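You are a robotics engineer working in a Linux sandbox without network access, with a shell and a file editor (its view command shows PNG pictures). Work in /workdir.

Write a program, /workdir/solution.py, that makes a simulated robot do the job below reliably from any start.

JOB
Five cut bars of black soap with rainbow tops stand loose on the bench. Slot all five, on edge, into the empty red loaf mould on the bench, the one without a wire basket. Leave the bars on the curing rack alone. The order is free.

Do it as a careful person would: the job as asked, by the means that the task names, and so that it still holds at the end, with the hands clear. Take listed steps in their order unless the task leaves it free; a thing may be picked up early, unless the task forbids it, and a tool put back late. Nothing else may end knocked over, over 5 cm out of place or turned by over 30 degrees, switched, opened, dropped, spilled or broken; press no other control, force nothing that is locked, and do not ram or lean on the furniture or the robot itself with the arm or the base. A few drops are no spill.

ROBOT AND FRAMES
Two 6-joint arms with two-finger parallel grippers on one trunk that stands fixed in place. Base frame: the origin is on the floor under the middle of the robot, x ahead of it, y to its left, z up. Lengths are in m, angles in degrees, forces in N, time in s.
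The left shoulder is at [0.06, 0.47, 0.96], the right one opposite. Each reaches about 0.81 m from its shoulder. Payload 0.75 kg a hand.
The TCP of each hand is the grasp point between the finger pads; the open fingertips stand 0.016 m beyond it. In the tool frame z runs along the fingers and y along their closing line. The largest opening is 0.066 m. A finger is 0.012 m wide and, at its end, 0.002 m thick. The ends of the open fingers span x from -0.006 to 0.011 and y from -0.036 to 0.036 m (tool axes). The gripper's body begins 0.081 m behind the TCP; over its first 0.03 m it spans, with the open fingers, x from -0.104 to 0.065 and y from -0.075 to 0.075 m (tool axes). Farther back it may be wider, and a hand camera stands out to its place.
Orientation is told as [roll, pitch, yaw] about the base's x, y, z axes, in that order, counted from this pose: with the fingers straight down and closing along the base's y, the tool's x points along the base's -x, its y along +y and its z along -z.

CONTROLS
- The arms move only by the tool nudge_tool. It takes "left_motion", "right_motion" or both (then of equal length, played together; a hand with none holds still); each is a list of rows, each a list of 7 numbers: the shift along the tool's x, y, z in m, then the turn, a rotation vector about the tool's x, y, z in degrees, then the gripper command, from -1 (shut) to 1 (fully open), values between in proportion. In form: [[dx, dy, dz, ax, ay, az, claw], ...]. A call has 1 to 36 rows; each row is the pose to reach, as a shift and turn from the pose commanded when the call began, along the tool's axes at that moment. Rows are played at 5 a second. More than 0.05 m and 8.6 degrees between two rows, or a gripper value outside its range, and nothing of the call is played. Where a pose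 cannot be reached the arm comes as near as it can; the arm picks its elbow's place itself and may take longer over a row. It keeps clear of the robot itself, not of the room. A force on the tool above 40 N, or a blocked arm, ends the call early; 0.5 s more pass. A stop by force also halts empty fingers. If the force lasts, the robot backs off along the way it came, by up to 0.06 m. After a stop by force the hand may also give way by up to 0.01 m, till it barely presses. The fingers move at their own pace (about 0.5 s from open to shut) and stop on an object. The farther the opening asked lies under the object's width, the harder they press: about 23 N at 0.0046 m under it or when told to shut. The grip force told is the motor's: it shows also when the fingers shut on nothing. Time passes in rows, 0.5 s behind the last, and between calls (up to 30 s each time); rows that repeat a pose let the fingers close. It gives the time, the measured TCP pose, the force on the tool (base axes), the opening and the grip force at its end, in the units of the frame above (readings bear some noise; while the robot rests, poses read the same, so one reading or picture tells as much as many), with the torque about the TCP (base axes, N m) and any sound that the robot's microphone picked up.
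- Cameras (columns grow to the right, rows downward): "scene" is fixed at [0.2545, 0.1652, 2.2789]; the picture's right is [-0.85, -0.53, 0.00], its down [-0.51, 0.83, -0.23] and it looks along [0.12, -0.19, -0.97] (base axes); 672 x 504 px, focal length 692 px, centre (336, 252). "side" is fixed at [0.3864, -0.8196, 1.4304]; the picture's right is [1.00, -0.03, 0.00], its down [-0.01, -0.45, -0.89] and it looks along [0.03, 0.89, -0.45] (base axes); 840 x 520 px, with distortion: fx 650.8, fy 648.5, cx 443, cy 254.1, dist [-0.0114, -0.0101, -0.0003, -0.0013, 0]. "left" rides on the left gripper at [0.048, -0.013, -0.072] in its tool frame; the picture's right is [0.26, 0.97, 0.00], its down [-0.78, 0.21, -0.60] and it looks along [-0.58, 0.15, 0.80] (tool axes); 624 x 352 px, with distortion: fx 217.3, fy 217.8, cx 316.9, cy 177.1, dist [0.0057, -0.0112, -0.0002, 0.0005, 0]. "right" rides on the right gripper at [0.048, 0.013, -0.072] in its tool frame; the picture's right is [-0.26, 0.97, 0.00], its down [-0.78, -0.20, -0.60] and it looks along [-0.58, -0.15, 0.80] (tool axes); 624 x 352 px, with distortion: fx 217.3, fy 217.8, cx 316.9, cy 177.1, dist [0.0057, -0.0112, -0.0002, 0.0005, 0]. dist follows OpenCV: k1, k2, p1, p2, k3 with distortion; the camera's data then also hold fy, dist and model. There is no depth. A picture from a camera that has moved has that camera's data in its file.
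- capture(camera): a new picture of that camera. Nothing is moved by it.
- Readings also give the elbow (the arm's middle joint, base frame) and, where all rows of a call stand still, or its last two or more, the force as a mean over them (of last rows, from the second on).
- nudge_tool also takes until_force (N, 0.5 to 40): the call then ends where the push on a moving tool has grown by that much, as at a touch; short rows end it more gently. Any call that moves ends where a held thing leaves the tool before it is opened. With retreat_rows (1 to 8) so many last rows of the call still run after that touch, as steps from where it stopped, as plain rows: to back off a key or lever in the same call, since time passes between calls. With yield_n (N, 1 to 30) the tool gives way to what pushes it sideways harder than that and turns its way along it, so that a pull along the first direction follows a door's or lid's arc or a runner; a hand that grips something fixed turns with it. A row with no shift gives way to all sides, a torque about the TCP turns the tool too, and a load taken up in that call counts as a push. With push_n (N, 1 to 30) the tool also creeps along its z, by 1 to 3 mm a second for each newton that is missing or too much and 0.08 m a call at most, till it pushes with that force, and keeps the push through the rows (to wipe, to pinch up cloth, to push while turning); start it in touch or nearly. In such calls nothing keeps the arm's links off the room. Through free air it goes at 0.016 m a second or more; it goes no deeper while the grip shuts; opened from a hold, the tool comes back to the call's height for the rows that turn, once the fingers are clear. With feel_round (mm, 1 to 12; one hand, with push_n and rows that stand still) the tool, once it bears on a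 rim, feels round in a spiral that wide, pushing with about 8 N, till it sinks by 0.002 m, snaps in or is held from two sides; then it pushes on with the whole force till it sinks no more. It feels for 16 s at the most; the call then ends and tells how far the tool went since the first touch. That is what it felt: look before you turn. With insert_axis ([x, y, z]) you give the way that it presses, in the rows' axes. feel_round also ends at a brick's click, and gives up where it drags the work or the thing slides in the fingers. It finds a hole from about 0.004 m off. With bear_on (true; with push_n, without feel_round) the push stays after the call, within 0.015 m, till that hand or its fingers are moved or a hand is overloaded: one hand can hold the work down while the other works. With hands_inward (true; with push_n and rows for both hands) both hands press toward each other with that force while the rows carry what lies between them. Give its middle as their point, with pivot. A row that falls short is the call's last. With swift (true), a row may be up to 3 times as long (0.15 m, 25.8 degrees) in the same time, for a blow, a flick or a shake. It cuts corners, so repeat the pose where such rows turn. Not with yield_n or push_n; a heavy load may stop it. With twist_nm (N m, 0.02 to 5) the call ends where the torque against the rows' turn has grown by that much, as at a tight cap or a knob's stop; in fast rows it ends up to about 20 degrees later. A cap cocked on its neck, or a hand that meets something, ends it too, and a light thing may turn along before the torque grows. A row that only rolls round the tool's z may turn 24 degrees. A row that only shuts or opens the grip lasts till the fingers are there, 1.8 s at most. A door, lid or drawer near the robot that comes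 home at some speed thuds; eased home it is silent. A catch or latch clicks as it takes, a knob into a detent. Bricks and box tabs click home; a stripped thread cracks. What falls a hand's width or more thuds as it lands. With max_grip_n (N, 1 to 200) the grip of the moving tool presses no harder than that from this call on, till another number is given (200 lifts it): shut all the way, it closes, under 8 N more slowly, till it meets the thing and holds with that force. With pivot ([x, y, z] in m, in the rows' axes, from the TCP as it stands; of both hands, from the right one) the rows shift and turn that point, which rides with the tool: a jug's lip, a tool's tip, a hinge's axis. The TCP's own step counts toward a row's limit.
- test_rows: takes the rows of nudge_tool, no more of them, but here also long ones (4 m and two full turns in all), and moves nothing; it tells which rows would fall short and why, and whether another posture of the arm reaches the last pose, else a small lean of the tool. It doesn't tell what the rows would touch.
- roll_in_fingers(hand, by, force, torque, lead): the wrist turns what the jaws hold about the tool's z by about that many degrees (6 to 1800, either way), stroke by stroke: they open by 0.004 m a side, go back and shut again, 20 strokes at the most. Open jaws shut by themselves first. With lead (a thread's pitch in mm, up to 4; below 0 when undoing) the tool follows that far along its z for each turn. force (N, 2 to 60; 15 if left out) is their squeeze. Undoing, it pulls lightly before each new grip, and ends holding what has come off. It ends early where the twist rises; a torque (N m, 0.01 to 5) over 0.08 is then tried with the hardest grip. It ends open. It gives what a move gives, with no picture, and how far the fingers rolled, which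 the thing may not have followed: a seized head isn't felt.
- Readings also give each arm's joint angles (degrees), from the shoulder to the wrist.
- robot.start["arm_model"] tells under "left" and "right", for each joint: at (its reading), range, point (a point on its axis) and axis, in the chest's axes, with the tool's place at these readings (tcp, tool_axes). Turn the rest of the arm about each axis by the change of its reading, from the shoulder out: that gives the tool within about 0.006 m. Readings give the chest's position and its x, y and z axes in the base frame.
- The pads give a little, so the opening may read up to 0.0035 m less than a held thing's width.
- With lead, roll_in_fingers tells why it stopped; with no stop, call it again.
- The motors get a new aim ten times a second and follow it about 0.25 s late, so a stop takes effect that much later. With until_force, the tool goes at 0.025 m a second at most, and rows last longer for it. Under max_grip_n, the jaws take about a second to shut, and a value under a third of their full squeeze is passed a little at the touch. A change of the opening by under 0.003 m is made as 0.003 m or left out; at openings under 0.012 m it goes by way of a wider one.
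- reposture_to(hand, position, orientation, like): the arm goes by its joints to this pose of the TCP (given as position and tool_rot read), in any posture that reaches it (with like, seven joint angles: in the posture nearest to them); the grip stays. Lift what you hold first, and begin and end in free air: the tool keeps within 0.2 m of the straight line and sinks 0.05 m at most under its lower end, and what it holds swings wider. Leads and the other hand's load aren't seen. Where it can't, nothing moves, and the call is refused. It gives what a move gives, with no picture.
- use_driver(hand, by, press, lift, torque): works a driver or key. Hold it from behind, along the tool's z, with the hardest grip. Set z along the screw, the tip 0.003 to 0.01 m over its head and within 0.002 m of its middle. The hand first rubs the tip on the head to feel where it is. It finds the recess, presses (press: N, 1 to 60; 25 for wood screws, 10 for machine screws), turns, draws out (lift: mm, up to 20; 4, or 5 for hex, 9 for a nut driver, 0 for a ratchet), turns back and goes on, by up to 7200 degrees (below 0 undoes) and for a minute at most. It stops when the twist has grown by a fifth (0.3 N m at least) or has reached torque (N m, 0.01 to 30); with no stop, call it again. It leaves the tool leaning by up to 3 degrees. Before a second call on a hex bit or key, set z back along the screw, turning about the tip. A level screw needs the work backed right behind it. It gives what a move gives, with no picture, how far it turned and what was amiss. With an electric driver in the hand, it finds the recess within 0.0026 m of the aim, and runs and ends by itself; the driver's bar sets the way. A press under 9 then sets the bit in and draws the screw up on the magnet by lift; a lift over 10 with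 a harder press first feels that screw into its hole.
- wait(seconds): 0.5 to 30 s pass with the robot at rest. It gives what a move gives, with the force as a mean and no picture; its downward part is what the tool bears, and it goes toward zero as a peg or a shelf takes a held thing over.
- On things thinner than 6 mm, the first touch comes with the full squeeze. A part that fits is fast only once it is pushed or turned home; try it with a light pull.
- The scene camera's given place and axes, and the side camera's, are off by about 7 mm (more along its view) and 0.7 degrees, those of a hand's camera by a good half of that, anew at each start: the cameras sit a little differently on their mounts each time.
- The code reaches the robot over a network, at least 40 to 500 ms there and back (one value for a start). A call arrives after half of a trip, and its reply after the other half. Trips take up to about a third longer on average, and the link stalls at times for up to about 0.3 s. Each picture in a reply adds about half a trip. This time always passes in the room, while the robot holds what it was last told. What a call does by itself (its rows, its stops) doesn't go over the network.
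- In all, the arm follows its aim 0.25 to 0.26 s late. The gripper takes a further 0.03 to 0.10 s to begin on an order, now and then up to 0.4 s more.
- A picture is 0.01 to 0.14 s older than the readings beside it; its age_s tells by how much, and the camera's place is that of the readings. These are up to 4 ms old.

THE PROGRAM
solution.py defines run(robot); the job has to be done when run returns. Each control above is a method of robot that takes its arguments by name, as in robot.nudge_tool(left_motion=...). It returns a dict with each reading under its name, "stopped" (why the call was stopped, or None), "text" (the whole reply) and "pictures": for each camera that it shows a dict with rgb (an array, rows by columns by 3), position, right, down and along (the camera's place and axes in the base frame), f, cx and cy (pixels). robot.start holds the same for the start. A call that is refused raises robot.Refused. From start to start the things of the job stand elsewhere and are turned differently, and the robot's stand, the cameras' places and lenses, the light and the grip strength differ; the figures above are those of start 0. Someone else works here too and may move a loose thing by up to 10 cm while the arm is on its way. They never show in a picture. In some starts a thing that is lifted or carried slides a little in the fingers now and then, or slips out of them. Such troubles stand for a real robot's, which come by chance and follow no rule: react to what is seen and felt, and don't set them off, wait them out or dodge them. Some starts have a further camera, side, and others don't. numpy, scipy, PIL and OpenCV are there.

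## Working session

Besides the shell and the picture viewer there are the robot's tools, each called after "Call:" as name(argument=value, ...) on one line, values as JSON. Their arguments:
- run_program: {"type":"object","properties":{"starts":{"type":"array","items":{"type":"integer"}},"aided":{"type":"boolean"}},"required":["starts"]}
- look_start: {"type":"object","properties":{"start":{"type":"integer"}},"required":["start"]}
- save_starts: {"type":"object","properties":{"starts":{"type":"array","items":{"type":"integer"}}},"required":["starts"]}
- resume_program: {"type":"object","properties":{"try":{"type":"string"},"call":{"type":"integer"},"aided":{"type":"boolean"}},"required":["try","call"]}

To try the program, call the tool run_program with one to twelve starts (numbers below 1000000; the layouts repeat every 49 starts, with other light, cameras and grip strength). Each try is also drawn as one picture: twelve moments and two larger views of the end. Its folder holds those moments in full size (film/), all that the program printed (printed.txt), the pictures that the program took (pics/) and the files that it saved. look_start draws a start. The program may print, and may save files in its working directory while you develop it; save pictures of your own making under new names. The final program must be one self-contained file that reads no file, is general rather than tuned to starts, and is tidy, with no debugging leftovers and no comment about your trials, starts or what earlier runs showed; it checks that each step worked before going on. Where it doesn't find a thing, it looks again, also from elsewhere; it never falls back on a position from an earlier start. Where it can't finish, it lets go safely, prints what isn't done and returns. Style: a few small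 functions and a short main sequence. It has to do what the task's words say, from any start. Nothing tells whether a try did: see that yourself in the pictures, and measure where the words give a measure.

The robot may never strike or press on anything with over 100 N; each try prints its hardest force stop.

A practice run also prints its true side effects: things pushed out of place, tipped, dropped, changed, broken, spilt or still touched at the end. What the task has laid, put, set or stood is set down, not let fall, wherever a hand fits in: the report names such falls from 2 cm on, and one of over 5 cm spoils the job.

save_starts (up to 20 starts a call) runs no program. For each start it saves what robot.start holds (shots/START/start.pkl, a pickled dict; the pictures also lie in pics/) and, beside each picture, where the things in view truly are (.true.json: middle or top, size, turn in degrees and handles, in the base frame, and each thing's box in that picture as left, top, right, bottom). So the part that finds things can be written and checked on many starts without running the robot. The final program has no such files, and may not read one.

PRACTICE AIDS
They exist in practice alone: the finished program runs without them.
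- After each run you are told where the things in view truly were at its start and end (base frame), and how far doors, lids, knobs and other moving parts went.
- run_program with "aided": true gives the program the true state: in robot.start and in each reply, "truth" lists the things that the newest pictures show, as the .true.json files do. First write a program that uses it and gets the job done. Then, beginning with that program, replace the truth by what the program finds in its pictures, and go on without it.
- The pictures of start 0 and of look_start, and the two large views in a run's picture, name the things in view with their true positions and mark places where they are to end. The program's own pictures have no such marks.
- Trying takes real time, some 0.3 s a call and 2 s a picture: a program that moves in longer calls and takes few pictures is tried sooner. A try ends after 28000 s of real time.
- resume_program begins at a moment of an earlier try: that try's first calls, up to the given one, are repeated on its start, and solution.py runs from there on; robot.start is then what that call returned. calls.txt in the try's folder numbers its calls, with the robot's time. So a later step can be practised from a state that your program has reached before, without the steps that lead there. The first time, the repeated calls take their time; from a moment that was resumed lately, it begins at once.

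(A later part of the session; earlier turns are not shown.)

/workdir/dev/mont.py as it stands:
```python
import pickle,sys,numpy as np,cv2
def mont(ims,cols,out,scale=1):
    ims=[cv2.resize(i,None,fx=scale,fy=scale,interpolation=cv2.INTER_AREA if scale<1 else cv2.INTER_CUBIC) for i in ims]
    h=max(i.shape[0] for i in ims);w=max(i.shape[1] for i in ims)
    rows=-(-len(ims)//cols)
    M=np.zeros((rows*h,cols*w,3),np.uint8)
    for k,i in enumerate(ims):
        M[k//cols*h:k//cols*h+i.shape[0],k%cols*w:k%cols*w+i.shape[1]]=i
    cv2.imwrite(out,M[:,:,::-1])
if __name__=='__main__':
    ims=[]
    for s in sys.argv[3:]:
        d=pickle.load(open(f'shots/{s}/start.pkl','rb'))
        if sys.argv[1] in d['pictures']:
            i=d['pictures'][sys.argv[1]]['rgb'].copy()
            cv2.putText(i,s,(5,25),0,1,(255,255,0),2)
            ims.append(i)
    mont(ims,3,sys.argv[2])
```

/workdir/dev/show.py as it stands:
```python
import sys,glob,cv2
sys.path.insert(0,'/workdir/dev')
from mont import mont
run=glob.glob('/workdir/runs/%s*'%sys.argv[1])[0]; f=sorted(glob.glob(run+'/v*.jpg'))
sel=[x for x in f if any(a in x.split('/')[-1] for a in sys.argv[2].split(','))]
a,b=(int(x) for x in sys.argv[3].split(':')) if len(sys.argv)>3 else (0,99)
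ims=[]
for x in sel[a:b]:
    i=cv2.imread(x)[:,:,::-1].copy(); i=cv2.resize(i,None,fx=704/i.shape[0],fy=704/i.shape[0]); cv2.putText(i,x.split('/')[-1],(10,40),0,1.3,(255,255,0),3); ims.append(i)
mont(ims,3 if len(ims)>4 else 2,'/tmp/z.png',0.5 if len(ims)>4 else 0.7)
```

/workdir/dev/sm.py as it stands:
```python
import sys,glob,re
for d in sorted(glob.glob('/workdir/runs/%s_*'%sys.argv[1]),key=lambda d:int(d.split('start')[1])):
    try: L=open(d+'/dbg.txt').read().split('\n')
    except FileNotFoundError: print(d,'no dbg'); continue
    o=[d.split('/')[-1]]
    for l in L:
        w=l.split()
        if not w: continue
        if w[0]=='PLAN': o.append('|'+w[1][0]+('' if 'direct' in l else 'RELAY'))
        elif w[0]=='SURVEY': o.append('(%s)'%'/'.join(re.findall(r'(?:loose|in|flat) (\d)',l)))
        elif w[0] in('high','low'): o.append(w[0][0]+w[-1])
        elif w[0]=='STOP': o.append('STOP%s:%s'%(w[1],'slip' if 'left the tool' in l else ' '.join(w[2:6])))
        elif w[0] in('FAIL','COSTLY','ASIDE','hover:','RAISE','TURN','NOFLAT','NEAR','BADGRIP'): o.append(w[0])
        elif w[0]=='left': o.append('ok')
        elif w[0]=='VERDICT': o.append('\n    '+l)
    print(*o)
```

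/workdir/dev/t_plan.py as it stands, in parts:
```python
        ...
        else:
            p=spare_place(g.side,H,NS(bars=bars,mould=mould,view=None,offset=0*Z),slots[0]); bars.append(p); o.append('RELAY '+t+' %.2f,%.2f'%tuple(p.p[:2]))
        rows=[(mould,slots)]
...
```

```bash
cd /workdir/dev; sed -i 's/view=None,offset=0\*Z/view=None,front=min(t["centre"][0] for t in b)/' t_plan.py; (python3 t_plan.py $(seq 0 2 48) > /tmp/a.txt & python3 t_plan.py $(seq 1 2 47) > /tmp/b.txt; wait); sort -n /tmp/a.txt /tmp/b.txt | cut -c1-130
```

```text
 0 2s 14 | r45 5.9 | r32 1.9 | r25 0.3 | l39h 1.1 | l39 0.5
 1 2s 14 | r25 0.4 | r25 0.0 | r25 0.0 | l32 0.3 | l32 0.0
 2 2s 6 | r32 0.3 | r25 0.1 | r25 0.0 | l25 0.0 | l25 0.0
 3 2s 6 | r32 0.0 | r25 0.0 | r32 0.1 | l25 0.0 | l25 0.0
 4 2s 14 | l25 0.1 | l18 0.0 | r32 0.3 | r25 0.0 | r25 0.1
 5 2s 14 | l32 0.6 | l25 0.2 | r39h 0.4 | r25 0.4 | r32 0.0
 6 2s 14 | l25 0.3 | l25 0.0 | r25 0.2 | r25 0.0 | r25 0.0
 7 2s 6 | l39/-8 0.0 | r45h 0.9 | r45h 0.4 | l25 0.0 | l25 0.0
 8 2s 14 | l32 0.4 | l25 0.0 | r32 1.2 | r25 0.4 | r32 0.0
 9 2s 14 | r39h 1.1 | r25 0.4 | r25 0.0 | r25 0.0 | l32 0.0
10 2s 10 | r39h 3.6 | r39 1.6 | r39 2.2 | l25 0.0 | l25 0.0
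11 2s 6 | l32 0.1 | l25 0.0 | r25 0.0 | r25 0.0 | r25 0.0
12 2s 6 | l39 0.4 | l25 0.1 | l25 0.0 | r39 0.0 | r32 0.0
13 2s 6 | l32 0.4 | r32 0.0 | l25 0.0 | r25 0.0 | r25 0.0
14 2s 6 | l39 0.0 | l25 0.0 | l25 0.0 | r39 0.3 | r32 0.1
15 2s 14 | r32 0.4 | r25 0.0 | r18 0.0 | l25 0.0 | l32 0.0
16 2s 6 | l25 0.0 | l25 0.0 | r32 0.0 | r25 0.0 | r25 0.0
17 2s 14 | r39h 0.6 | r32 0.3 | r25 0.0 | l25 0.3 | l32 0.0
18 2s 10 | r32/8 c4 0.9 | r32 0.0 | l25 0.0 | r25 0.0 | l25 0.0
19 2s 14 | l32 0.3 | l25 0.0 | r32 1.3 | r25 0.4 | r32/8 0.0
20 2s 6 | r32 0.0 | r25 0.0 | r25 0.0 | l25 0.0 | l25 0.0
21 3s 6 | r32 0.4 | r25 0.0 | r18/-8 0.0 | l32h/8 c-3 0.0 | l25 0.0
22 2s 6 | r32/8 0.0 | r25 0.0 | l25 0.0 | l25 0.0 | r25 0.0
23 4s 10 | l32 0.2 | l25 0.0 | l25 0.0 | RELAY r25 0.38,0.00 | l32 0.0 | RELAY r39 0.38,0.00 | l32 0.0
24 2s 6 | r39 0.1 | r32 0.0 | r25 0.0 | l25 0.0 | l25 0.0
25 2s 14 | r39h 1.5 | r32 0.4 | r25 0.0 | l32 0.5 | l32 0.2
26 3s 10 | r32 0.2 | r25 0.0 | r25 0.0 | l39 c3 0.8 | l32 0.3
27 2s 10 | l32 0.9 | r32 0.0 | l25 0.0 | r25 0.0 | r18 0.0
28 2s 6 | l25 0.0 | l25 0.0 | r39 0.4 | r25 0.0 | r25 0.0
29 2s 6 | l39 0.0 | l32 0.0 | l25 0.0 | r39 0.3 | r32 0.0
30 2s 6 | r39 0.5 | r32 0.0 | r25 0.0 | l25 0.0 | l25 0.0
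31 3s 10 | r32 0.1 | l25 0.0 | l25 0.0 | r25/-16 0.0 | r25 0.0
32 2s 6 | l25 0.0 | l32 0.0 | r32 0.2 | r25 0.0 | r25 0.0
33 2s 10 | r32 0.0 | r25 0.0 | r18 0.0 | l25 0.1 | l25 0.0
34 3s 10 | l45h/8 0.9 | l32/8 0.0 | l25 0.0 | RELAY r25 0.36,-0.05 | l32 0.0 | r45 3.6
35 2s 10 | r39 1.2 | r32 0.0 | r25 0.0 | l32 0.2 | l32 0.0
36 2s 6 | l45h 0.1 | l32 0.0 | l25 0.0 | l25 0.0 | r45 0.7
37 2s 6 | l25 0.0 | l25 0.0 | r32 0.1 | r25 0.0 | r25 0.0
38 2s 14 | l45 7.9 | l45 4.1 | r32 0.5 | r25 0.0 | r25 0.0
39 2s 6 | l39 0.1 | l25 0.0 | r32 0.0 | r25 0.0 | r25 0.0
40 2s 10 | l32 0.7 | l25 0.0 | r32 0.0 | r25 0.0 | r25 0.0
41 3s 14 | r32/-8 c4 0.3 | r25 0.0 | r25 0.0 | l32 0.3 | l32/-16 0.0
42 2s 14 | r32 0.5 | r25 0.1 | l25 0.0 | r25 0.0 | l25 0.0
43 3s 10 | RELAY r25 0.31,-0.05 | l32 0.7 | l25 0.1 | l25 0.0 | r45 10.5 | r45 2.5
44 3s 14 | r45 8.2 | l39h 2.1 | r32 0.8 | l25/-8 0.2 | r32 0.0
45 2s 10 | r32 0.5 | r32 c5 0.0 | r25 0.0 | l25 0.0 | l25 0.0
46 2s 10 | r39 1.1 | r25 0.1 | r25 0.0 | r25 0.0 | RELAY l25 0.24,-0.05 | r32 0.0
47 2s 6 | l32 0.3 | l25 0.0 | r39 0.0 | r32 0.0 | r25 0.0
48 2s 6 | l39 0.2 | l25 0.0 | l25 0.0 | l32 0.0 | l45/-16 c1 0.1
```

Call:
run_program(starts=[4,5,6,7,8,9], aided=true)

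```text
start 4: the program ran to its end; ended at 480 s after 218 calls; force stops 2, the hardest at 77 N; side effects: none; picture: runs/031_start4/film.png
truly, at the start (base frame, m): bar of rainbow soap middle [0.247, 0.268, 0.936], turned 127.0 degrees; spare mould top [0.414, 0.039, 0.906], turned 0.0 degrees; bar of rainbow soap middle [0.364, -0.122, 0.936], turned -107.0 degrees; bar of rainbow soap middle [0.386, 0.184, 0.936], turned 130.0 degrees; bar of rainbow soap middle [0.281, -0.291, 0.936], turned 98.0 degrees; bar of rainbow soap middle [0.518, -0.129, 0.936], turned 53.0 degrees; empty loaf mould middle [0.414, 0.039, 0.947], turned 0.0 degrees; pink spatula spoon middle [0.562, 0.258, 0.904], turned -47.0 degrees
truly, at the end (base frame, m): bar of rainbow soap middle [0.492, 0.04, 0.942], turned -89.0 degrees; spare mould top [0.414, 0.04, 0.906], turned 1.0 degrees; bar of rainbow soap middle [0.32, 0.039, 0.942], turned -89.0 degrees; bar of rainbow soap middle [0.449, 0.04, 0.942], turned -89.0 degrees; bar of rainbow soap middle [0.371, 0.039, 0.942], turned -89.0 degrees; bar of rainbow soap middle [0.409, 0.039, 0.942], turned 91.0 degrees; batch card middle [0.305, 0.995, 0.9], turned 0.0 degrees
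truly, parts that move: kitchen scale tare button slides from 0 (shut) to 2 (open) mm: -0 at the start, -0 to -0 on the way, -0 at the end; microwave door turns from 0 (shut) to 100 (open) degrees: 0 at the start, 0 to 0 on the way, 0 at the end
bars in the mould: 5

start 5: the program ran to its end; ended at 366 s after 158 calls; force stops 0; side effects: none; picture: runs/031_start5/film.png
truly, at the start (base frame, m): bar of rainbow soap middle [0.329, 0.245, 0.936], turned -107.0 degrees; spare mould top [0.453, 0.034, 0.906], turned -172.0 degrees; bar of rainbow soap middle [0.369, -0.241, 0.936], turned 42.0 degrees; bar of rainbow soap middle [0.432, 0.263, 0.936], turned -90.0 degrees; bar of rainbow soap middle [0.325, -0.115, 0.936], turned -90.0 degrees; bar of rainbow soap middle [0.599, -0.166, 0.936], turned -127.0 degrees; empty loaf mould middle [0.453, 0.034, 0.947], turned -172.0 degrees; pink spatula spoon middle [0.612, 0.308, 0.904], turned -47.0 degrees
truly, at the end (base frame, m): bar of rainbow soap middle [0.515, 0.042, 0.942], turned 98.0 degrees; spare mould top [0.453, 0.034, 0.906], turned -172.0 degrees; bar of rainbow soap middle [0.407, 0.027, 0.942], turned -82.0 degrees; bar of rainbow soap middle [0.479, 0.037, 0.942], turned 98.0 degrees; bar of rainbow soap middle [0.441, 0.032, 0.942], turned -82.0 degrees; bar of rainbow soap middle [0.365, 0.021, 0.942], turned -82.0 degrees; batch card middle [0.355, 1.045, 0.9], turned 0.0 degrees
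truly, parts that move: kitchen scale tare button slides from 0 (shut) to 2 (open) mm: -0 at the start, -0 to -0 on the way, -0 at the end; top left drawer unit drawer slides from 0 (shut) to 475 (open) mm: 0 at the start, 0 to 0 on the way, 0 at the end; top right drawer unit drawer slides from 0 (shut) to 475 (open) mm: 0 at the start, 0 to 0 on the way, 0 at the end; microwave door turns from 0 (shut) to 100 (open) degrees: 0 at the start, 0 to 0 on the way, 0 at the end
bars in the mould: 5

start 6: the program ran to its end; ended at 346 s after 160 calls; force stops 0; side effects: none; picture: runs/031_start6/film.png
truly, at the start (base frame, m): bar of rainbow soap middle [0.314, 0.175, 0.936], turned -67.0 degrees; spare mould top [0.407, 0.027, 0.906], turned 177.0 degrees; bar of rainbow soap middle [0.304, -0.145, 0.936], turned 123.0 degrees; bar of rainbow soap middle [0.34, 0.265, 0.936], turned 25.0 degrees; bar of rainbow soap middle [0.314, -0.259, 0.936], turned -13.0 degrees; bar of rainbow soap middle [0.394, -0.119, 0.936], turned -83.0 degrees; empty loaf mould middle [0.407, 0.027, 0.947], turned 177.0 degrees; pink spatula spoon middle [0.562, 0.258, 0.904], turned -47.0 degrees; cup of green batter middle [0.67, -0.325, 0.95], turned -80.0 degrees
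truly, at the end (base frame, m): bar of rainbow soap middle [0.445, 0.028, 0.942], turned -92.0 degrees; spare mould top [0.408, 0.029, 0.906], turned 178.0 degrees; bar of rainbow soap middle [0.315, 0.032, 0.942], turned 88.0 degrees; bar of rainbow soap middle [0.487, 0.027, 0.942], turned 88.0 degrees; bar of rainbow soap middle [0.364, 0.03, 0.942], turned -92.0 degrees; bar of rainbow soap middle [0.406, 0.029, 0.942], turned -92.0 degrees; lid middle [0.3, -1.005, 1.106], turned -110.0 degrees; soap trimming middle [0.373, -0.824, 0.906], turned -18.0 degrees; washing-up liquid middle [0.3, -1.005, 1.006], turned -110.0 degrees; soap trimming middle [0.402, -0.781, 0.904], turned -65.0 degrees; soap trimming middle [0.368, -0.913, 0.905], turned 76.0 degrees; soap trimming middle [0.401, -0.867, 0.904], turned 29.0 degrees; sponge middle [0.555, -0.74, 0.916]
truly, parts that move: kitchen scale tare button slides from 0 (shut) to 2 (open) mm: -0 at the start, -0 to -0 on the way, -0 at the end; microwave door turns from 0 (shut) to 100 (open) degrees: 0 at the start, 0 to 0 on the way, 0 at the end
bars in the mould: 5

start 7: the program ran to its end; ended at 431 s after 210 calls; force stops 0; side effects: none; picture: runs/031_start7/film.png
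truly, at the start (base frame, m): bar of rainbow soap middle [0.33, 0.389, 0.936], turned -117.0 degrees; spare mould top [0.362, 0.094, 0.906], turned 165.0 degrees; bar of rainbow soap middle [0.25, -0.118, 0.936], turned -133.0 degrees; bar of rainbow soap middle [0.381, 0.257, 0.936], turned 94.0 degrees; bar of rainbow soap middle [0.361, -0.166, 0.936], turned -28.0 degrees; bar of rainbow soap middle [0.353, -0.053, 0.936], turned 42.0 degrees; empty loaf mould middle [0.362, 0.094, 0.947], turned 165.0 degrees; empty mixing cup middle [0.57, -0.475, 0.95], turned -90.0 degrees; soap trimming middle [0.373, -0.724, 0.906], turned -18.0 degrees; pink spatula spoon middle [0.562, 0.358, 0.904], turned -47.0 degrees; sponge middle [0.555, -0.64, 0.916]; soap trimming middle [0.401, -0.767, 0.904], turned 29.0 degrees; swirl stick middle [0.63, -0.375, 0.903], turned 1.0 degrees; soap trimming middle [0.368, -0.813, 0.905], turned 76.0 degrees; kitchen scale tare button middle [0.574, 0.47, 0.919], slid to -0.0 (shut 0.0, open 0.002); teal spatula spoon middle [0.63, -0.325, 0.904], turned 6.0 degrees
truly, at the end (base frame, m): bar of rainbow soap middle [0.413, 0.082, 0.942], turned 76.0 degrees; bar of rainbow soap middle [0.456, 0.071, 0.942], turned -104.0 degrees; bar of rainbow soap middle [0.322, 0.106, 0.942], turned 75.0 degrees; bar of rainbow soap middle [0.365, 0.094, 0.942], turned -104.0 degrees; bar of rainbow soap middle [0.272, 0.119, 0.942], turned -104.0 degrees; soap trimming middle [0.373, -0.724, 0.906], turned -18.0 degrees; soap trimming middle [0.401, -0.767, 0.904], turned 29.0 degrees; soap trimming middle [0.403, -0.681, 0.904], turned -65.0 degrees; batch card middle [0.305, 1.095, 0.9], turned 0.0 degrees
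truly, parts that move: kitchen scale tare button slides from 0 (shut) to 2 (open) mm: -0 at the start, -0 to -0 on the way, -0 at the end; key of the stick blender slides from 0 (shut) to 3 (open) mm: -0 at the start, -0 to -0 on the way, -0 at the end; microwave door turns from 0 (shut) to 100 (open) degrees: 0 at the start, 0 to 0 on the way, 0 at the end
bars in the mould: 5

start 8: the program ran to its end; ended at 753 s after 401 calls; force stops 4, the hardest at 40 N; side effects: none; picture: runs/031_start8/film.png
truly, at the start (base frame, m): bar of rainbow soap middle [0.317, 0.227, 0.936], turned 100.0 degrees; spare mould top [0.445, 0.039, 0.906], turned 6.0 degrees; bar of rainbow soap middle [0.302, -0.135, 0.936], turned 85.0 degrees; bar of rainbow soap middle [0.385, 0.255, 0.936], turned 91.0 degrees; bar of rainbow soap middle [0.319, -0.268, 0.936], turned -104.0 degrees; bar of rainbow soap middle [0.55, -0.201, 0.936], turned -31.0 degrees; empty loaf mould middle [0.445, 0.039, 0.947], turned 6.0 degrees; pink spatula spoon middle [0.562, 0.258, 0.904], turned -47.0 degrees; cup of green batter middle [0.67, -0.325, 0.95], turned -80.0 degrees
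truly, at the end (base frame, m): bar of rainbow soap middle [0.472, 0.044, 0.942], turned 96.0 degrees; spare mould top [0.446, 0.041, 0.906], turned 6.0 degrees; bar of rainbow soap middle [0.396, 0.035, 0.942], turned -84.0 degrees; bar of rainbow soap middle [0.507, 0.047, 0.942], turned 96.0 degrees; bar of rainbow soap middle [0.351, 0.03, 0.942], turned -84.0 degrees; bar of rainbow soap middle [0.431, 0.039, 0.942], turned -84.0 degrees; soap trimming middle [0.373, -0.824, 0.906], turned -18.0 degrees; washing-up liquid middle [0.3, -1.005, 1.006], turned -110.0 degrees; soap trimming middle [0.402, -0.781, 0.904], turned -65.0 degrees; soap trimming middle [0.368, -0.913, 0.905], turned 76.0 degrees; soap trimming middle [0.401, -0.867, 0.904], turned 29.0 degrees; batch card middle [0.305, 0.995, 0.9], turned 0.0 degrees; key of the stick blender middle [0.545, 0.71, 1.208], slid to -0.0 (shut 0.0, open 0.003); stick blender middle [0.57, 0.71, 1.07], turned -90.0 degrees; rubber stamp middle [0.44, 0.995, 0.939], turned -90.0 degrees; sponge middle [0.555, -0.74, 0.916]
truly, parts that move: key of the stick blender slides from 0 (shut) to 3 (open) mm: -0 at the start, -0 to -0 on the way, -0 at the end; dial turns from 0 (shut) to 355 (open) degrees: 0 at the start, 0 to 0 on the way, 0 at the end; top left drawer unit drawer slides from 0 (shut) to 475 (open) mm: 0 at the start, 0 to 0 on the way, 0 at the end; kitchen scale tare button slides from 0 (shut) to 2 (open) mm: -0 at the start, -0 to -0 on the way, -0 at the end; microwave door turns from 0 (shut) to 100 (open) degrees: 0 at the start, 0 to 0 on the way, 0 at the end
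bars in the mould: 5

start 9: the program ran to its end; ended at 490 s after 247 calls; force stops 0; side effects: none; picture: runs/031_start9/film.png
truly, at the start (base frame, m): bar of rainbow soap middle [0.246, 0.128, 0.936], turned -91.0 degrees; spare mould top [0.442, -0.027, 0.906], turned -171.0 degrees; bar of rainbow soap middle [0.241, -0.288, 0.936], turned 112.0 degrees; bar of rainbow soap middle [0.364, 0.297, 0.936], turned -143.0 degrees; bar of rainbow soap middle [0.35, -0.149, 0.936], turned 171.0 degrees; bar of rainbow soap middle [0.356, -0.286, 0.936], turned -163.0 degrees; empty loaf mould middle [0.442, -0.027, 0.947], turned -171.0 degrees; pink spatula spoon middle [0.562, 0.258, 0.904], turned -47.0 degrees; cup of green batter middle [0.67, -0.325, 0.95], turned -80.0 degrees
truly, at the end (base frame, m): bar of rainbow soap middle [0.418, -0.177, 0.936], turned -81.0 degrees; spare mould top [0.442, -0.027, 0.906], turned -171.0 degrees; bar of rainbow soap middle [0.241, -0.288, 0.936], turned 112.0 degrees; bar of rainbow soap middle [0.364, 0.297, 0.936], turned -143.0 degrees; bar of rainbow soap middle [0.245, -0.177, 0.936], turned -19.0 degrees; bar of rainbow soap middle [0.356, -0.286, 0.936], turned -163.0 degrees; batch card middle [0.305, 0.995, 0.9], turned 0.0 degrees; key of the stick blender middle [0.545, 0.71, 1.208], slid to -0.0 (shut 0.0, open 0.003); stick blender middle [0.57, 0.71, 1.07], turned -90.0 degrees; rubber stamp middle [0.44, 0.995, 0.939], turned -90.0 degrees
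truly, parts that move: key of the stick blender slides from 0 (shut) to 3 (open) mm: -0 at the start, -0 to -0 on the way, -0 at the end; dial turns from 0 (shut) to 355 (open) degrees: 0 at the start, 0 to 0 on the way, 0 at the end; kitchen scale tare button slides from 0 (shut) to 2 (open) mm: -0 at the start, -0 to -0 on the way, -0 at the end; microwave door turns from 0 (shut) to 100 (open) degrees: 0 at the start, 0 to 0 on the way, 0 at the end
bars in the mould: 0
```

```bash
cd /workdir/dev; python3 sm.py 031; grep -n -B6 -A3 STOP ../runs/031_start4/dbg.txt | cut -c1-190; head -32 ../runs/031_start9/dbg.txt | cut -c1-170
```

```text
031_start4 (5/0) (5/0) |l h63 l58 ok (4/1) |l h75 l68 ok (3/2) |r h83 l39 ok (2/3) |r h42 l33 FAIL h38 l28 FAIL h45 l51 FAIL ASIDE STOP157:stopped in row 5 STOP159:stopped in row 4 (2/3) |r h90 l71 ok (1/4) |r h90 l44 ok (0/5)
031_start5 (5/0) (5/0) |l h69 l68 ok (4/1) |l h83 l67 ok (3/2) |r h80 l56 ok (2/3) |r h64 l68 ok (1/4) |r h41 l40 ok (0/5)
031_start6 (5/0) (5/0) |l h63 l66 ok (4/1) |l h74 l65 ok (3/2) |r h69 l41 ok (2/3) |r h77 l62 ok (1/4) |r h77 l39 ok (0/5)
031_start7 (5/0) (5/0) |l h46 l66 ok (4/1) |r h26 l10 h21 l8 h21 l61 FAIL ASIDE (4/1) |l h53 l55 ok (3/2) |r h57 l31 ok (2/3) |l h53 l73 ok (1/4) |l h55 l46 ok (0/5)
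031_start8 (5/0) (5/0) |l h62 l47 ok (4/1) |l h67 l63 ok (3/2) |r h63 l27 FAIL h40 l12 h40 l42 FAIL ASIDE (3/2) |r h65 l30 FAIL h40 l10 h41 l43 FAIL ASIDE (3/2) |r h61 l32 FAIL h81 l61 ok (2/3) |r h53 l36 STOP229:stopped in row 10 FAIL h49 l31 FAIL h36 l39 FAIL ASIDE (2/3) |r h53 l40 STOP283:stopped in row 9 FAIL h55 l36 STOP296:stopped in row 10 FAIL h67 l71 ok (1/4) |r h56 l42 STOP335:stopped in row 9 FAIL h49 l37 FAIL h49 l39 FAIL ASIDE (1/4) |r h58 l43 FAIL h86 l45 ok (0/5)
031_start9 (5/0) (5/0) |r h2 h2 h2 ASIDE (5/0) |r h29 COSTLY ASIDE (5/0) |r h33 COSTLY ASIDE (5/0) |r h33 COSTLY ASIDE (5/0) |r h33 COSTLY ASIDE (5/0) |r h34 COSTLY ASIDE (5/0) |r h27 COSTLY ASIDE (5/0) |r h33 COSTLY ASIDE (5/0) |r h32 COSTLY ASIDE (5/0) |r h33 COSTLY ASIDE
93-   miss [3.3 1.0 5.0 | 0.1 -1.8 0.0]
94-     in   est [3.3 12.3 69.0 | 0.1 -1.8 0.0] true along -41 across 4 z 88 tilt 10 yaw 0 M [0.414, 0.042, 0.947] 1.0
95-      track [ 10.7   0.6 -41. ] 0.21 gap 0.0254
96-   miss [20.7 5.6 55.9 | 1.4 -37.5 -1.2]
97-     FAIL est [20.7 5.6 55.9 | 1.4 -37.5 -1.2] true along -44 across 1 z 68 tilt 39 yaw -9 M [0.414, 0.04, 0.947] 1.0
98-   ASIDE [242.7 -100.0 900.0 | -0.0 -0.0 -100.0]
99:   STOP 157 stopped in row 5 (right hand): the force on the tool passed its limit at 77 N (the readings are from after the stop); the commanded pose is now the measured one
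100-   TEXT 157 stopped in row 5 (right hand): the force on the tool passed its limit at 77 N (the readings are from after the stop); the commanded pose is now the measured one
101:   STOP 159 stopped in row 4 (right hand): the force on the tool passed its limit at 43 N (the readings are from after the stop); the commanded pose is now the measured one
102-   TEXT 159 stopped in row 4 (right hand): the force on the tool passed its limit at 43 N (the readings are from after the stop); the commanded pose is now the measured one
103-SURVEY call 166 score 0.65 loose 2 in 3 offset [-17.  21.   0.]
104- PLAN right bar [ 0.277 -0.295] grip [-9.0 0.0 60.0 | 0.0 25.0 0.0] gap 0.055 slot (-0.046, 10) direct
SURVEY call 7 score 0.83 loose 5 in 0 offset [0. 0. 0.]
   cal left 71 [-12.2 4.7 -18.9 | 2.2 -1.9 -2.4] [ -29.   26.   52.  -35.   78. -142.]
   cal left 77 [1.6 4.2 -13.3 | 2.5 -1.6 -1.8] [ -51.    9.   74.   -0.   55. -173.]
   cal left 117 [7.4 2.8 0.6 | 0.2 -1.2 -0.2] [-73.  26.  51.  35.  79. 165.]
   fingers left [-2.4 1.7 1.3 | -0.0 0.1 0.2] 46
   cal right 130 [-8.6 -1.6 3.2 | -0.5 -0.7 1.7] [ 73.  21.  59. -36.  77. 171.]
   cal right 110 [-4.4 -3.7 9.0 | 0.9 -1.8 1.0] [ 49.   4.  78.   0.  55. 153.]
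   cal right 124 [0.4 -4.5 7.8 | 1.3 -2.2 0.5] [ 27.  21.  59.  35.  77. 125.]
   fingers right [3.5 1.1 -2.5 | 0.0 0.1 -0.2] 45
   errors [array([-1.6,  0.2, -0.3, -0.7,  0.4, -1.2]), array([ 0.5,  0.2, -0.4, -0.5,  1.3,  2.2])] mould [ 0.436 -0.025  0.9  ] rms [0.6 0.6 1.  0.8]
SURVEY call 28 score 0.83 loose 5 in 0 offset [-12.  -9.   0.]
 PLAN right bar [ 0.345 -0.146] grip [-16.0 0.0 68.0 | 0.0 39.0 0.0] gap 0.042 slot (0.06, 14) direct
   hover [-0.3 0.7 2.4 | 0.0 0.0 0.7] 22
   near [-0.1 0.7 0.7 | 0.0 0.0 -0.6] 55 tool [-1.1 2.4 -0.6 | 0.1 0.2 0.4]
   down [-0.1 -0.3 -1. ]
   take [0.4 0.2 1.4 | 0.0 -0.1 0.0] gap 0.0255 y 0.2
      track [ 0.2 -1.4  0.9] 0.1 gap 0.0255
   high [50.5 5.1 -3.6 | 0.0 -0.0 -17.9] 2
      track [-0.5  0.5 -1.4] 0.1 gap 0.0255
   high [51.0 3.9 -2.2 | 0.0 -0.0 -14.7] 2
      track [-0.  -0.2  0.5] 0.09 gap 0.0255
   high [54.6 5.0 -3.4 | 0.0 -0.0 -17.9] 2
   ASIDE [236.5 -175.0 900.0 | 0.0 0.0 160.0]
SURVEY call 54 score 0.84 loose 5 in 0 offset [-12.  -9.   0.]
 PLAN right bar [0.241 0.13 ] grip [-16.0 0.0 68.0 | 0.0 39.0 0.0] gap 0.055 slot (0.06, 14) direct
   hover [1.8 -3.0 1.8 | 0.0 0.0 0.4] 79
   near [-0.1 -0.2 -0.1 | 0.0 0.0 -0.0] 22 tool [1.3 -1.7 -3.9 | -0.2 0.1 0.3]
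   down [0.3 0.8 2.4]
   take [-0.2 -1.0 -1.9 | -0.0 -0.4 0.0] gap 0.0255 y -1.0
      track [-0.4  0.1  0.7] 0.07 gap 0.0255
   high [56.3 0.4 -2.8 | 0.0 -0.1 -0.1] 29
   COSTLY
```

```bash
cd /workdir/dev; python3 show.py 031_start9 high,scene 1:7
```

```text
(no output)
```

View /tmp/z.png

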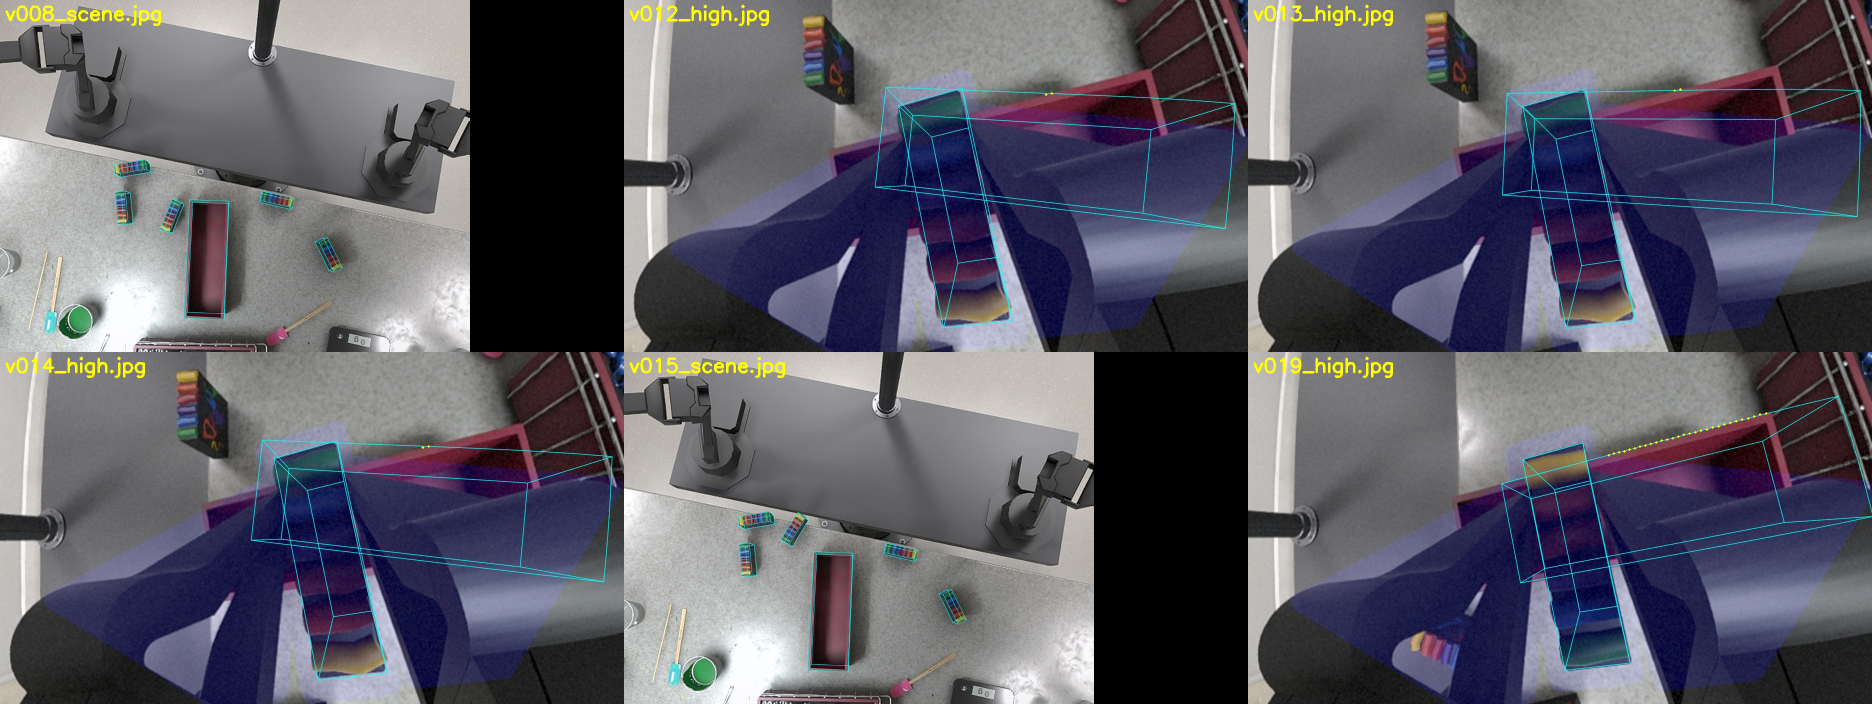

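```bash
cd /workdir/dev; sed -n 66,97p ../runs/031_start4/dbg.txt | cut -c1-150; echo; grep -n -E "PLAN|high|low|pre |miss|FAIL|in  |take|STOP" ../runs/031_start8/dbg.txt | sed -n 17,82p | cut -c1-140
```

```text
 PLAN right bar [ 0.357 -0.125] grip [-12.5 0.0 60.0 | 0.0 32.0 0.0] gap 0.055 slot (-0.046, 10) direct
   hover [-1.9 -2.8 2.4 | 0.0 0.0 -1.0] 79
   near [-0.5 -0.2 0.7 | 0.0 0.0 0.1] 20 tool [-0.6 -0.7 0.5 | -0.1 -0.1 -0.1]
   down [-0.5  0.3  0.6]
   take [0.7 -0.2 0.1 | 0.0 -0.3 0.0] gap 0.0254 y -0.3
      track [ 0.2  0.4 -0.2] 0.1 gap 0.0254
   high [46.3 1.0 1.2 | 0.0 -0.0 -0.2] 42
      track [-0.2 -0.3  0.8] 0.07 gap 0.0254
   low [-0.0 0.2 0.1 | -0.0 -0.0 0.0] 33
     pre  est [-4.0 18.0 100.6 | -0.0 10.6 -2.0] true along -6 across 3 z 101 tilt 14 yaw 0 M [0.414, 0.042, 0.947] 1.0
      track [-0.1  0.5 -1.9] 0.1 gap 0.0254
   miss [0.1 1.3 8.9 | 0.5 -0.9 -0.6]
     FAIL est [0.1 12.6 73.0 | 0.5 -0.9 -0.6] true along -6 across 0 z 74 tilt 11 yaw -1 M [0.414, 0.042, 0.947] 1.0
      track [ 0.3 -0.3  0.8] 0.1 gap 0.0254
   high [54.2 0.9 1.1 | 0.0 -0.0 -0.1] 38
      track [-0.4 -0.2  0.4] 0.07 gap 0.0254
   low [-0.0 -0.0 -0.0 | 0.0 -0.0 0.0] 28
     pre  est [-3.7 18.0 102.5 | 0.1 10.8 -1.8] true along 1 across 3 z 103 tilt 15 yaw 0 M [0.414, 0.042, 0.947] 1.0
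      track [ 0.1  0.9 -2.1] 0.1 gap 0.0254
   miss [-0.1 0.5 8.9 | 0.3 -1.2 -0.4]
     FAIL est [-0.1 11.8 72.9 | 0.3 -1.2 -0.4] true along 0 across 0 z 74 tilt 10 yaw 0 M [0.414, 0.042, 0.947] 1.0
      track [-0.  -0.6  1.3] 0.09 gap 0.0254
   high [11.4 -5.2 18.8 | -0.0 -0.0 -0.1] 45
      track [ 0.6  1.4 -0.8] 0.09 gap 0.0254
   low [-0.2 4.0 0.6 | -0.0 0.0 -0.1] 51
     pre  est [4.7 14.7 83.2 | -0.6 -11.9 2.1] true along -41 across 1 z 102 tilt 15 yaw 0 M [0.414, 0.042, 0.947] 1.0
      track [-0.2 -0.6 -2.2] 0.08 gap 0.0254
   miss [3.3 1.0 5.0 | 0.1 -1.8 0.0]
     in   est [3.3 12.3 69.0 | 0.1 -1.8 0.0] true along -41 across 4 z 88 tilt 10 yaw 0 M [0.414, 0.042, 0.947] 1.0
      track [ 10.7   0.6 -41. ] 0.21 gap 0.0254
   miss [20.7 5.6 55.9 | 1.4 -37.5 -1.2]
     FAIL est [20.7 5.6 55.9 | 1.4 -37.5 -1.2] true along -44 across 1 z 68 tilt 39 yaw -9 M [0.414, 0.04, 0.947] 1.0

48: PLAN right bar [ 0.549 -0.2  ] grip [-12.5 0.0 60.0 | 0.0 32.0 0.0] gap 0.055 slot (-0.012, 14) direct
52:   take [0.8 -0.7 0.9 | -0.1 -0.1 -0.0] gap 0.0255 y -0.6
54:   high [26.0 -0.2 -0.9 | -0.0 -0.1 0.0] 63
56:   low [-0.0 1.4 0.5 | -0.0 -0.0 0.2] 27
57:     pre  est [-3.9 23.1 92.8 | -0.5 10.1 -2.6] true along 7 across 3 z 95 tilt 18 yaw 0 M [0.445, 0.04, 0.947] 6.0
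59:   miss [0.4 1.4 7.0 | 0.4 -1.1 0.1]
60:     in   est [0.4 17.1 70.1 | 0.4 -1.1 0.1] true along 7 across 0 z 72 tilt 14 yaw 0 M [0.445, 0.04, 0.947] 6.0
62:   miss [-1.2 17.8 68.7 | 4.0 -1.2 -1.4]
63:     FAIL est [-1.2 17.8 68.7 | 4.0 -1.2 -1.4] true along 5 across -1 z 71 tilt 16 yaw -1 M [0.445, 0.04, 0.947] 6.0
65:   high [34.4 0.1 -0.7 | 0.0 0.0 0.2] 40
67:   low [-2.0 1.7 -1.4 | -0.0 0.0 0.7] 12
69:   high [34.5 0.1 -0.2 | 0.0 0.0 0.2] 40
71:   low [0.3 -1.0 0.1 | 0.0 0.0 -0.5] 42
72:     pre  est [15.4 6.1 84.8 | -0.9 -11.0 3.1] true along 2 across 10 z 85 tilt 16 yaw 1 M [0.445, 0.04, 0.947] 6.0
74:   miss [9.4 1.3 14.4 | 0.2 -9.0 -0.2]
75:     FAIL est [9.4 17.1 77.4 | 0.2 -9.0 -0.2] true along 14 across 7 z 80 tilt 16 yaw -2 M [0.445, 0.04, 0.945] 6.0
78: PLAN right bar [ 0.301 -0.133] grip [-12.5 0.0 60.0 | 0.0 32.0 0.0] gap 0.055 slot (-0.012, 14) direct
82:   take [0.2 -0.6 -1.3 | 0.2 -0.1 0.4] gap 0.0255 y -0.8
84:   high [26.1 -0.6 -0.9 | -0.0 -0.2 -0.1] 65
86:   low [2.1 0.9 2.7 | 0.0 -0.0 0.3] 30
87:     pre  est [-2.6 23.9 95.1 | -0.3 10.5 -2.7] true along 11 across 5 z 100 tilt 18 yaw 0 M [0.445, 0.04, 0.947] 6.0
89:   miss [-0.1 0.2 5.8 | 0.4 -0.6 -0.0]
90:     in   est [-0.1 15.9 68.8 | 0.4 -0.6 -0.0] true along 9 across 0 z 73 tilt 14 yaw 0 M [0.445, 0.04, 0.947] 6.0
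92:   miss [-5.9 17.5 67.2 | 4.1 -0.7 -1.7]
93:     FAIL est [-5.9 17.5 67.2 | 4.1 -0.7 -1.7] true along 7 across -5 z 71 tilt 16 yaw -1 M [0.445, 0.04, 0.947] 6.0
95:   high [30.7 -0.0 -0.9 | 0.0 -0.0 0.1] 40
97:   low [-0.0 1.1 0.5 | -0.0 -0.0 0.4] 10
99:   high [30.6 -0.3 -0.7 | 0.0 0.0 0.1] 41
101:   low [-0.1 0.9 0.0 | -0.0 0.0 -0.3] 43
102:     pre  est [17.6 7.8 93.5 | 0.0 -10.6 2.6] true along -2 across 11 z 92 tilt 17 yaw 0 M [0.445, 0.04, 0.947] 6.0
104:   miss [7.5 2.4 14.2 | 0.1 -9.5 -0.1]
105:     FAIL est [7.5 18.2 77.2 | 0.1 -9.5 -0.1] true along 11 across 2 z 79 tilt 16 yaw -2 M [0.445, 0.04, 0.943] 6.0
108: PLAN right bar [ 0.402 -0.303] grip [-12.5 0.0 60.0 | 0.0 32.0 0.0] gap 0.055 slot (-0.012, 14) direct
112:   take [-0.9 -0.2 -0.3 | -0.2 0.0 0.7] gap 0.0255 y 0.0
114:   high [30.3 -0.3 -1.4 | -0.0 -0.1 -0.3] 61
116:   low [0.2 1.3 0.7 | -0.0 -0.0 0.4] 32
117:     pre  est [-4.6 25.1 96.9 | -0.0 10.5 -2.4] true along 13 across 3 z 98 tilt 17 yaw 0 M [0.445, 0.041, 0.947] 6.0
119:   miss [-1.9 0.9 9.6 | 0.5 1.4 -0.2]
120:     FAIL est [-1.9 16.6 72.7 | 0.5 1.4 -0.2] true along 11 across 0 z 72 tilt 14 yaw 0 M [0.445, 0.041, 0.947] 6.0
122:   high [-0.4 -0.9 -0.4 | -0.2 -0.2 -0.1] 81
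124:   low [-1.0 1.1 0.4 | -0.1 0.0 0.2] 61
125:     pre  est [-4.2 26.1 100.7 | -0.0 10.6 -2.9] true along -18 across 4 z 101 tilt 16 yaw -1 M [0.445, 0.041, 0.947] 6.0
127:   miss [-0.4 -0.1 -2.2 | -0.0 0.3 -0.0]
128:     in   est [-0.4 15.7 60.8 | -0.0 0.3 -0.0] true along -19 across 0 z 61 tilt 14 yaw 0 M [0.445, 0.04, 0.947] 6.0
130:   miss [0.3 -1.9 3.5 | 0.2 -1.6 0.2]
134: PLAN right bar [ 0.352 -0.096] grip [-12.5 0.0 60.0 | 0.0 32.0 0.0] gap 0.055 slot (-0.048, 14) direct
138:   take [-1.4 -0.3 -0.2 | -0.1 -0.1 0.5] gap 0.0255 y -0.3
140:   high [26.5 -0.4 -0.6 | 0.0 -0.1 -0.0] 53
142:   low [-0.0 1.8 0.7 | -0.0 -0.0 0.3] 36
143:     pre  est [-2.1 24.1 100.1 | -0.1 10.7 -2.6] true along -27 across 5 z 103 tilt 17 yaw 0 M [0.445, 0.04, 0.947] 6.0
145:   miss [-1.3 0.9 8.0 | 0.2 0.3 -0.5]
146:     in   est [-1.3 16.6 71.0 | 0.2 0.3 -0.5] true along -29 across -1 z 72 tilt 14 yaw 0 M [0.445, 0.04, 0.947] 6.0
147:   STOP 229 stopped in row 10 (right hand): the force on the tool passed its limit at 40 N (the readings are from after the stop); the c
150:   miss [-7.1 19.5 77.6 | 3.1 2.9 -2.3]
151:     FAIL est [-7.1 19.5 77.6 | 3.1 2.9 -2.3] true along -29 across -3 z 79 tilt 17 yaw -2 M [0.445, 0.041, 0.947] 6.0
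153:   high [30.6 -0.4 0.2 | 0.0 0.0 0.1] 49
155:   low [1.5 1.1 2.6 | -0.0 -0.0 0.2] 31
156:     pre  est [-4.1 24.8 99.1 | 0.1 10.7 -2.9] true along -21 across 5 z 104 tilt 17 yaw -1 M [0.445, 0.041, 0.947] 6.0
158:   miss [-1.7 1.5 6.7 | 0.2 0.1 -0.2]
159:     in   est [-1.7 17.3 69.8 | 0.2 0.1 -0.2] true along -22 across 1 z 74 tilt 14 yaw 0 M [0.445, 0.041, 0.947] 6.0
161:   miss [3.3 22.6 68.7 | 3.4 -3.0 -2.4]
162:     FAIL est [3.3 22.6 68.7 | 3.4 -3.0 -2.4] true along -19 across 3 z 74 tilt 17 yaw -3 M [0.446, 0.041, 0.947] 6.0
164:   high [26.3 0.8 -1.1 | 0.0 -0.0 0.2] 36
166:   low [-0.0 -0.6 -0.1 | 0.0 0.0 -0.5] 39
167:     pre  est [4.5 25.0 101.0 | -0.2 -10.5 2.7] true along -28 across 3 z 107 tilt 23 yaw -2 M [0.445, 0.041, 0.947] 6.0
169:   miss [7.5 1.8 15.1 | 0.4 -8.7 -0.2]
```

```bash
cd /workdir/dev; python3 show.py 031_start4 fail,low 3:9
```

```text
(no output)
```

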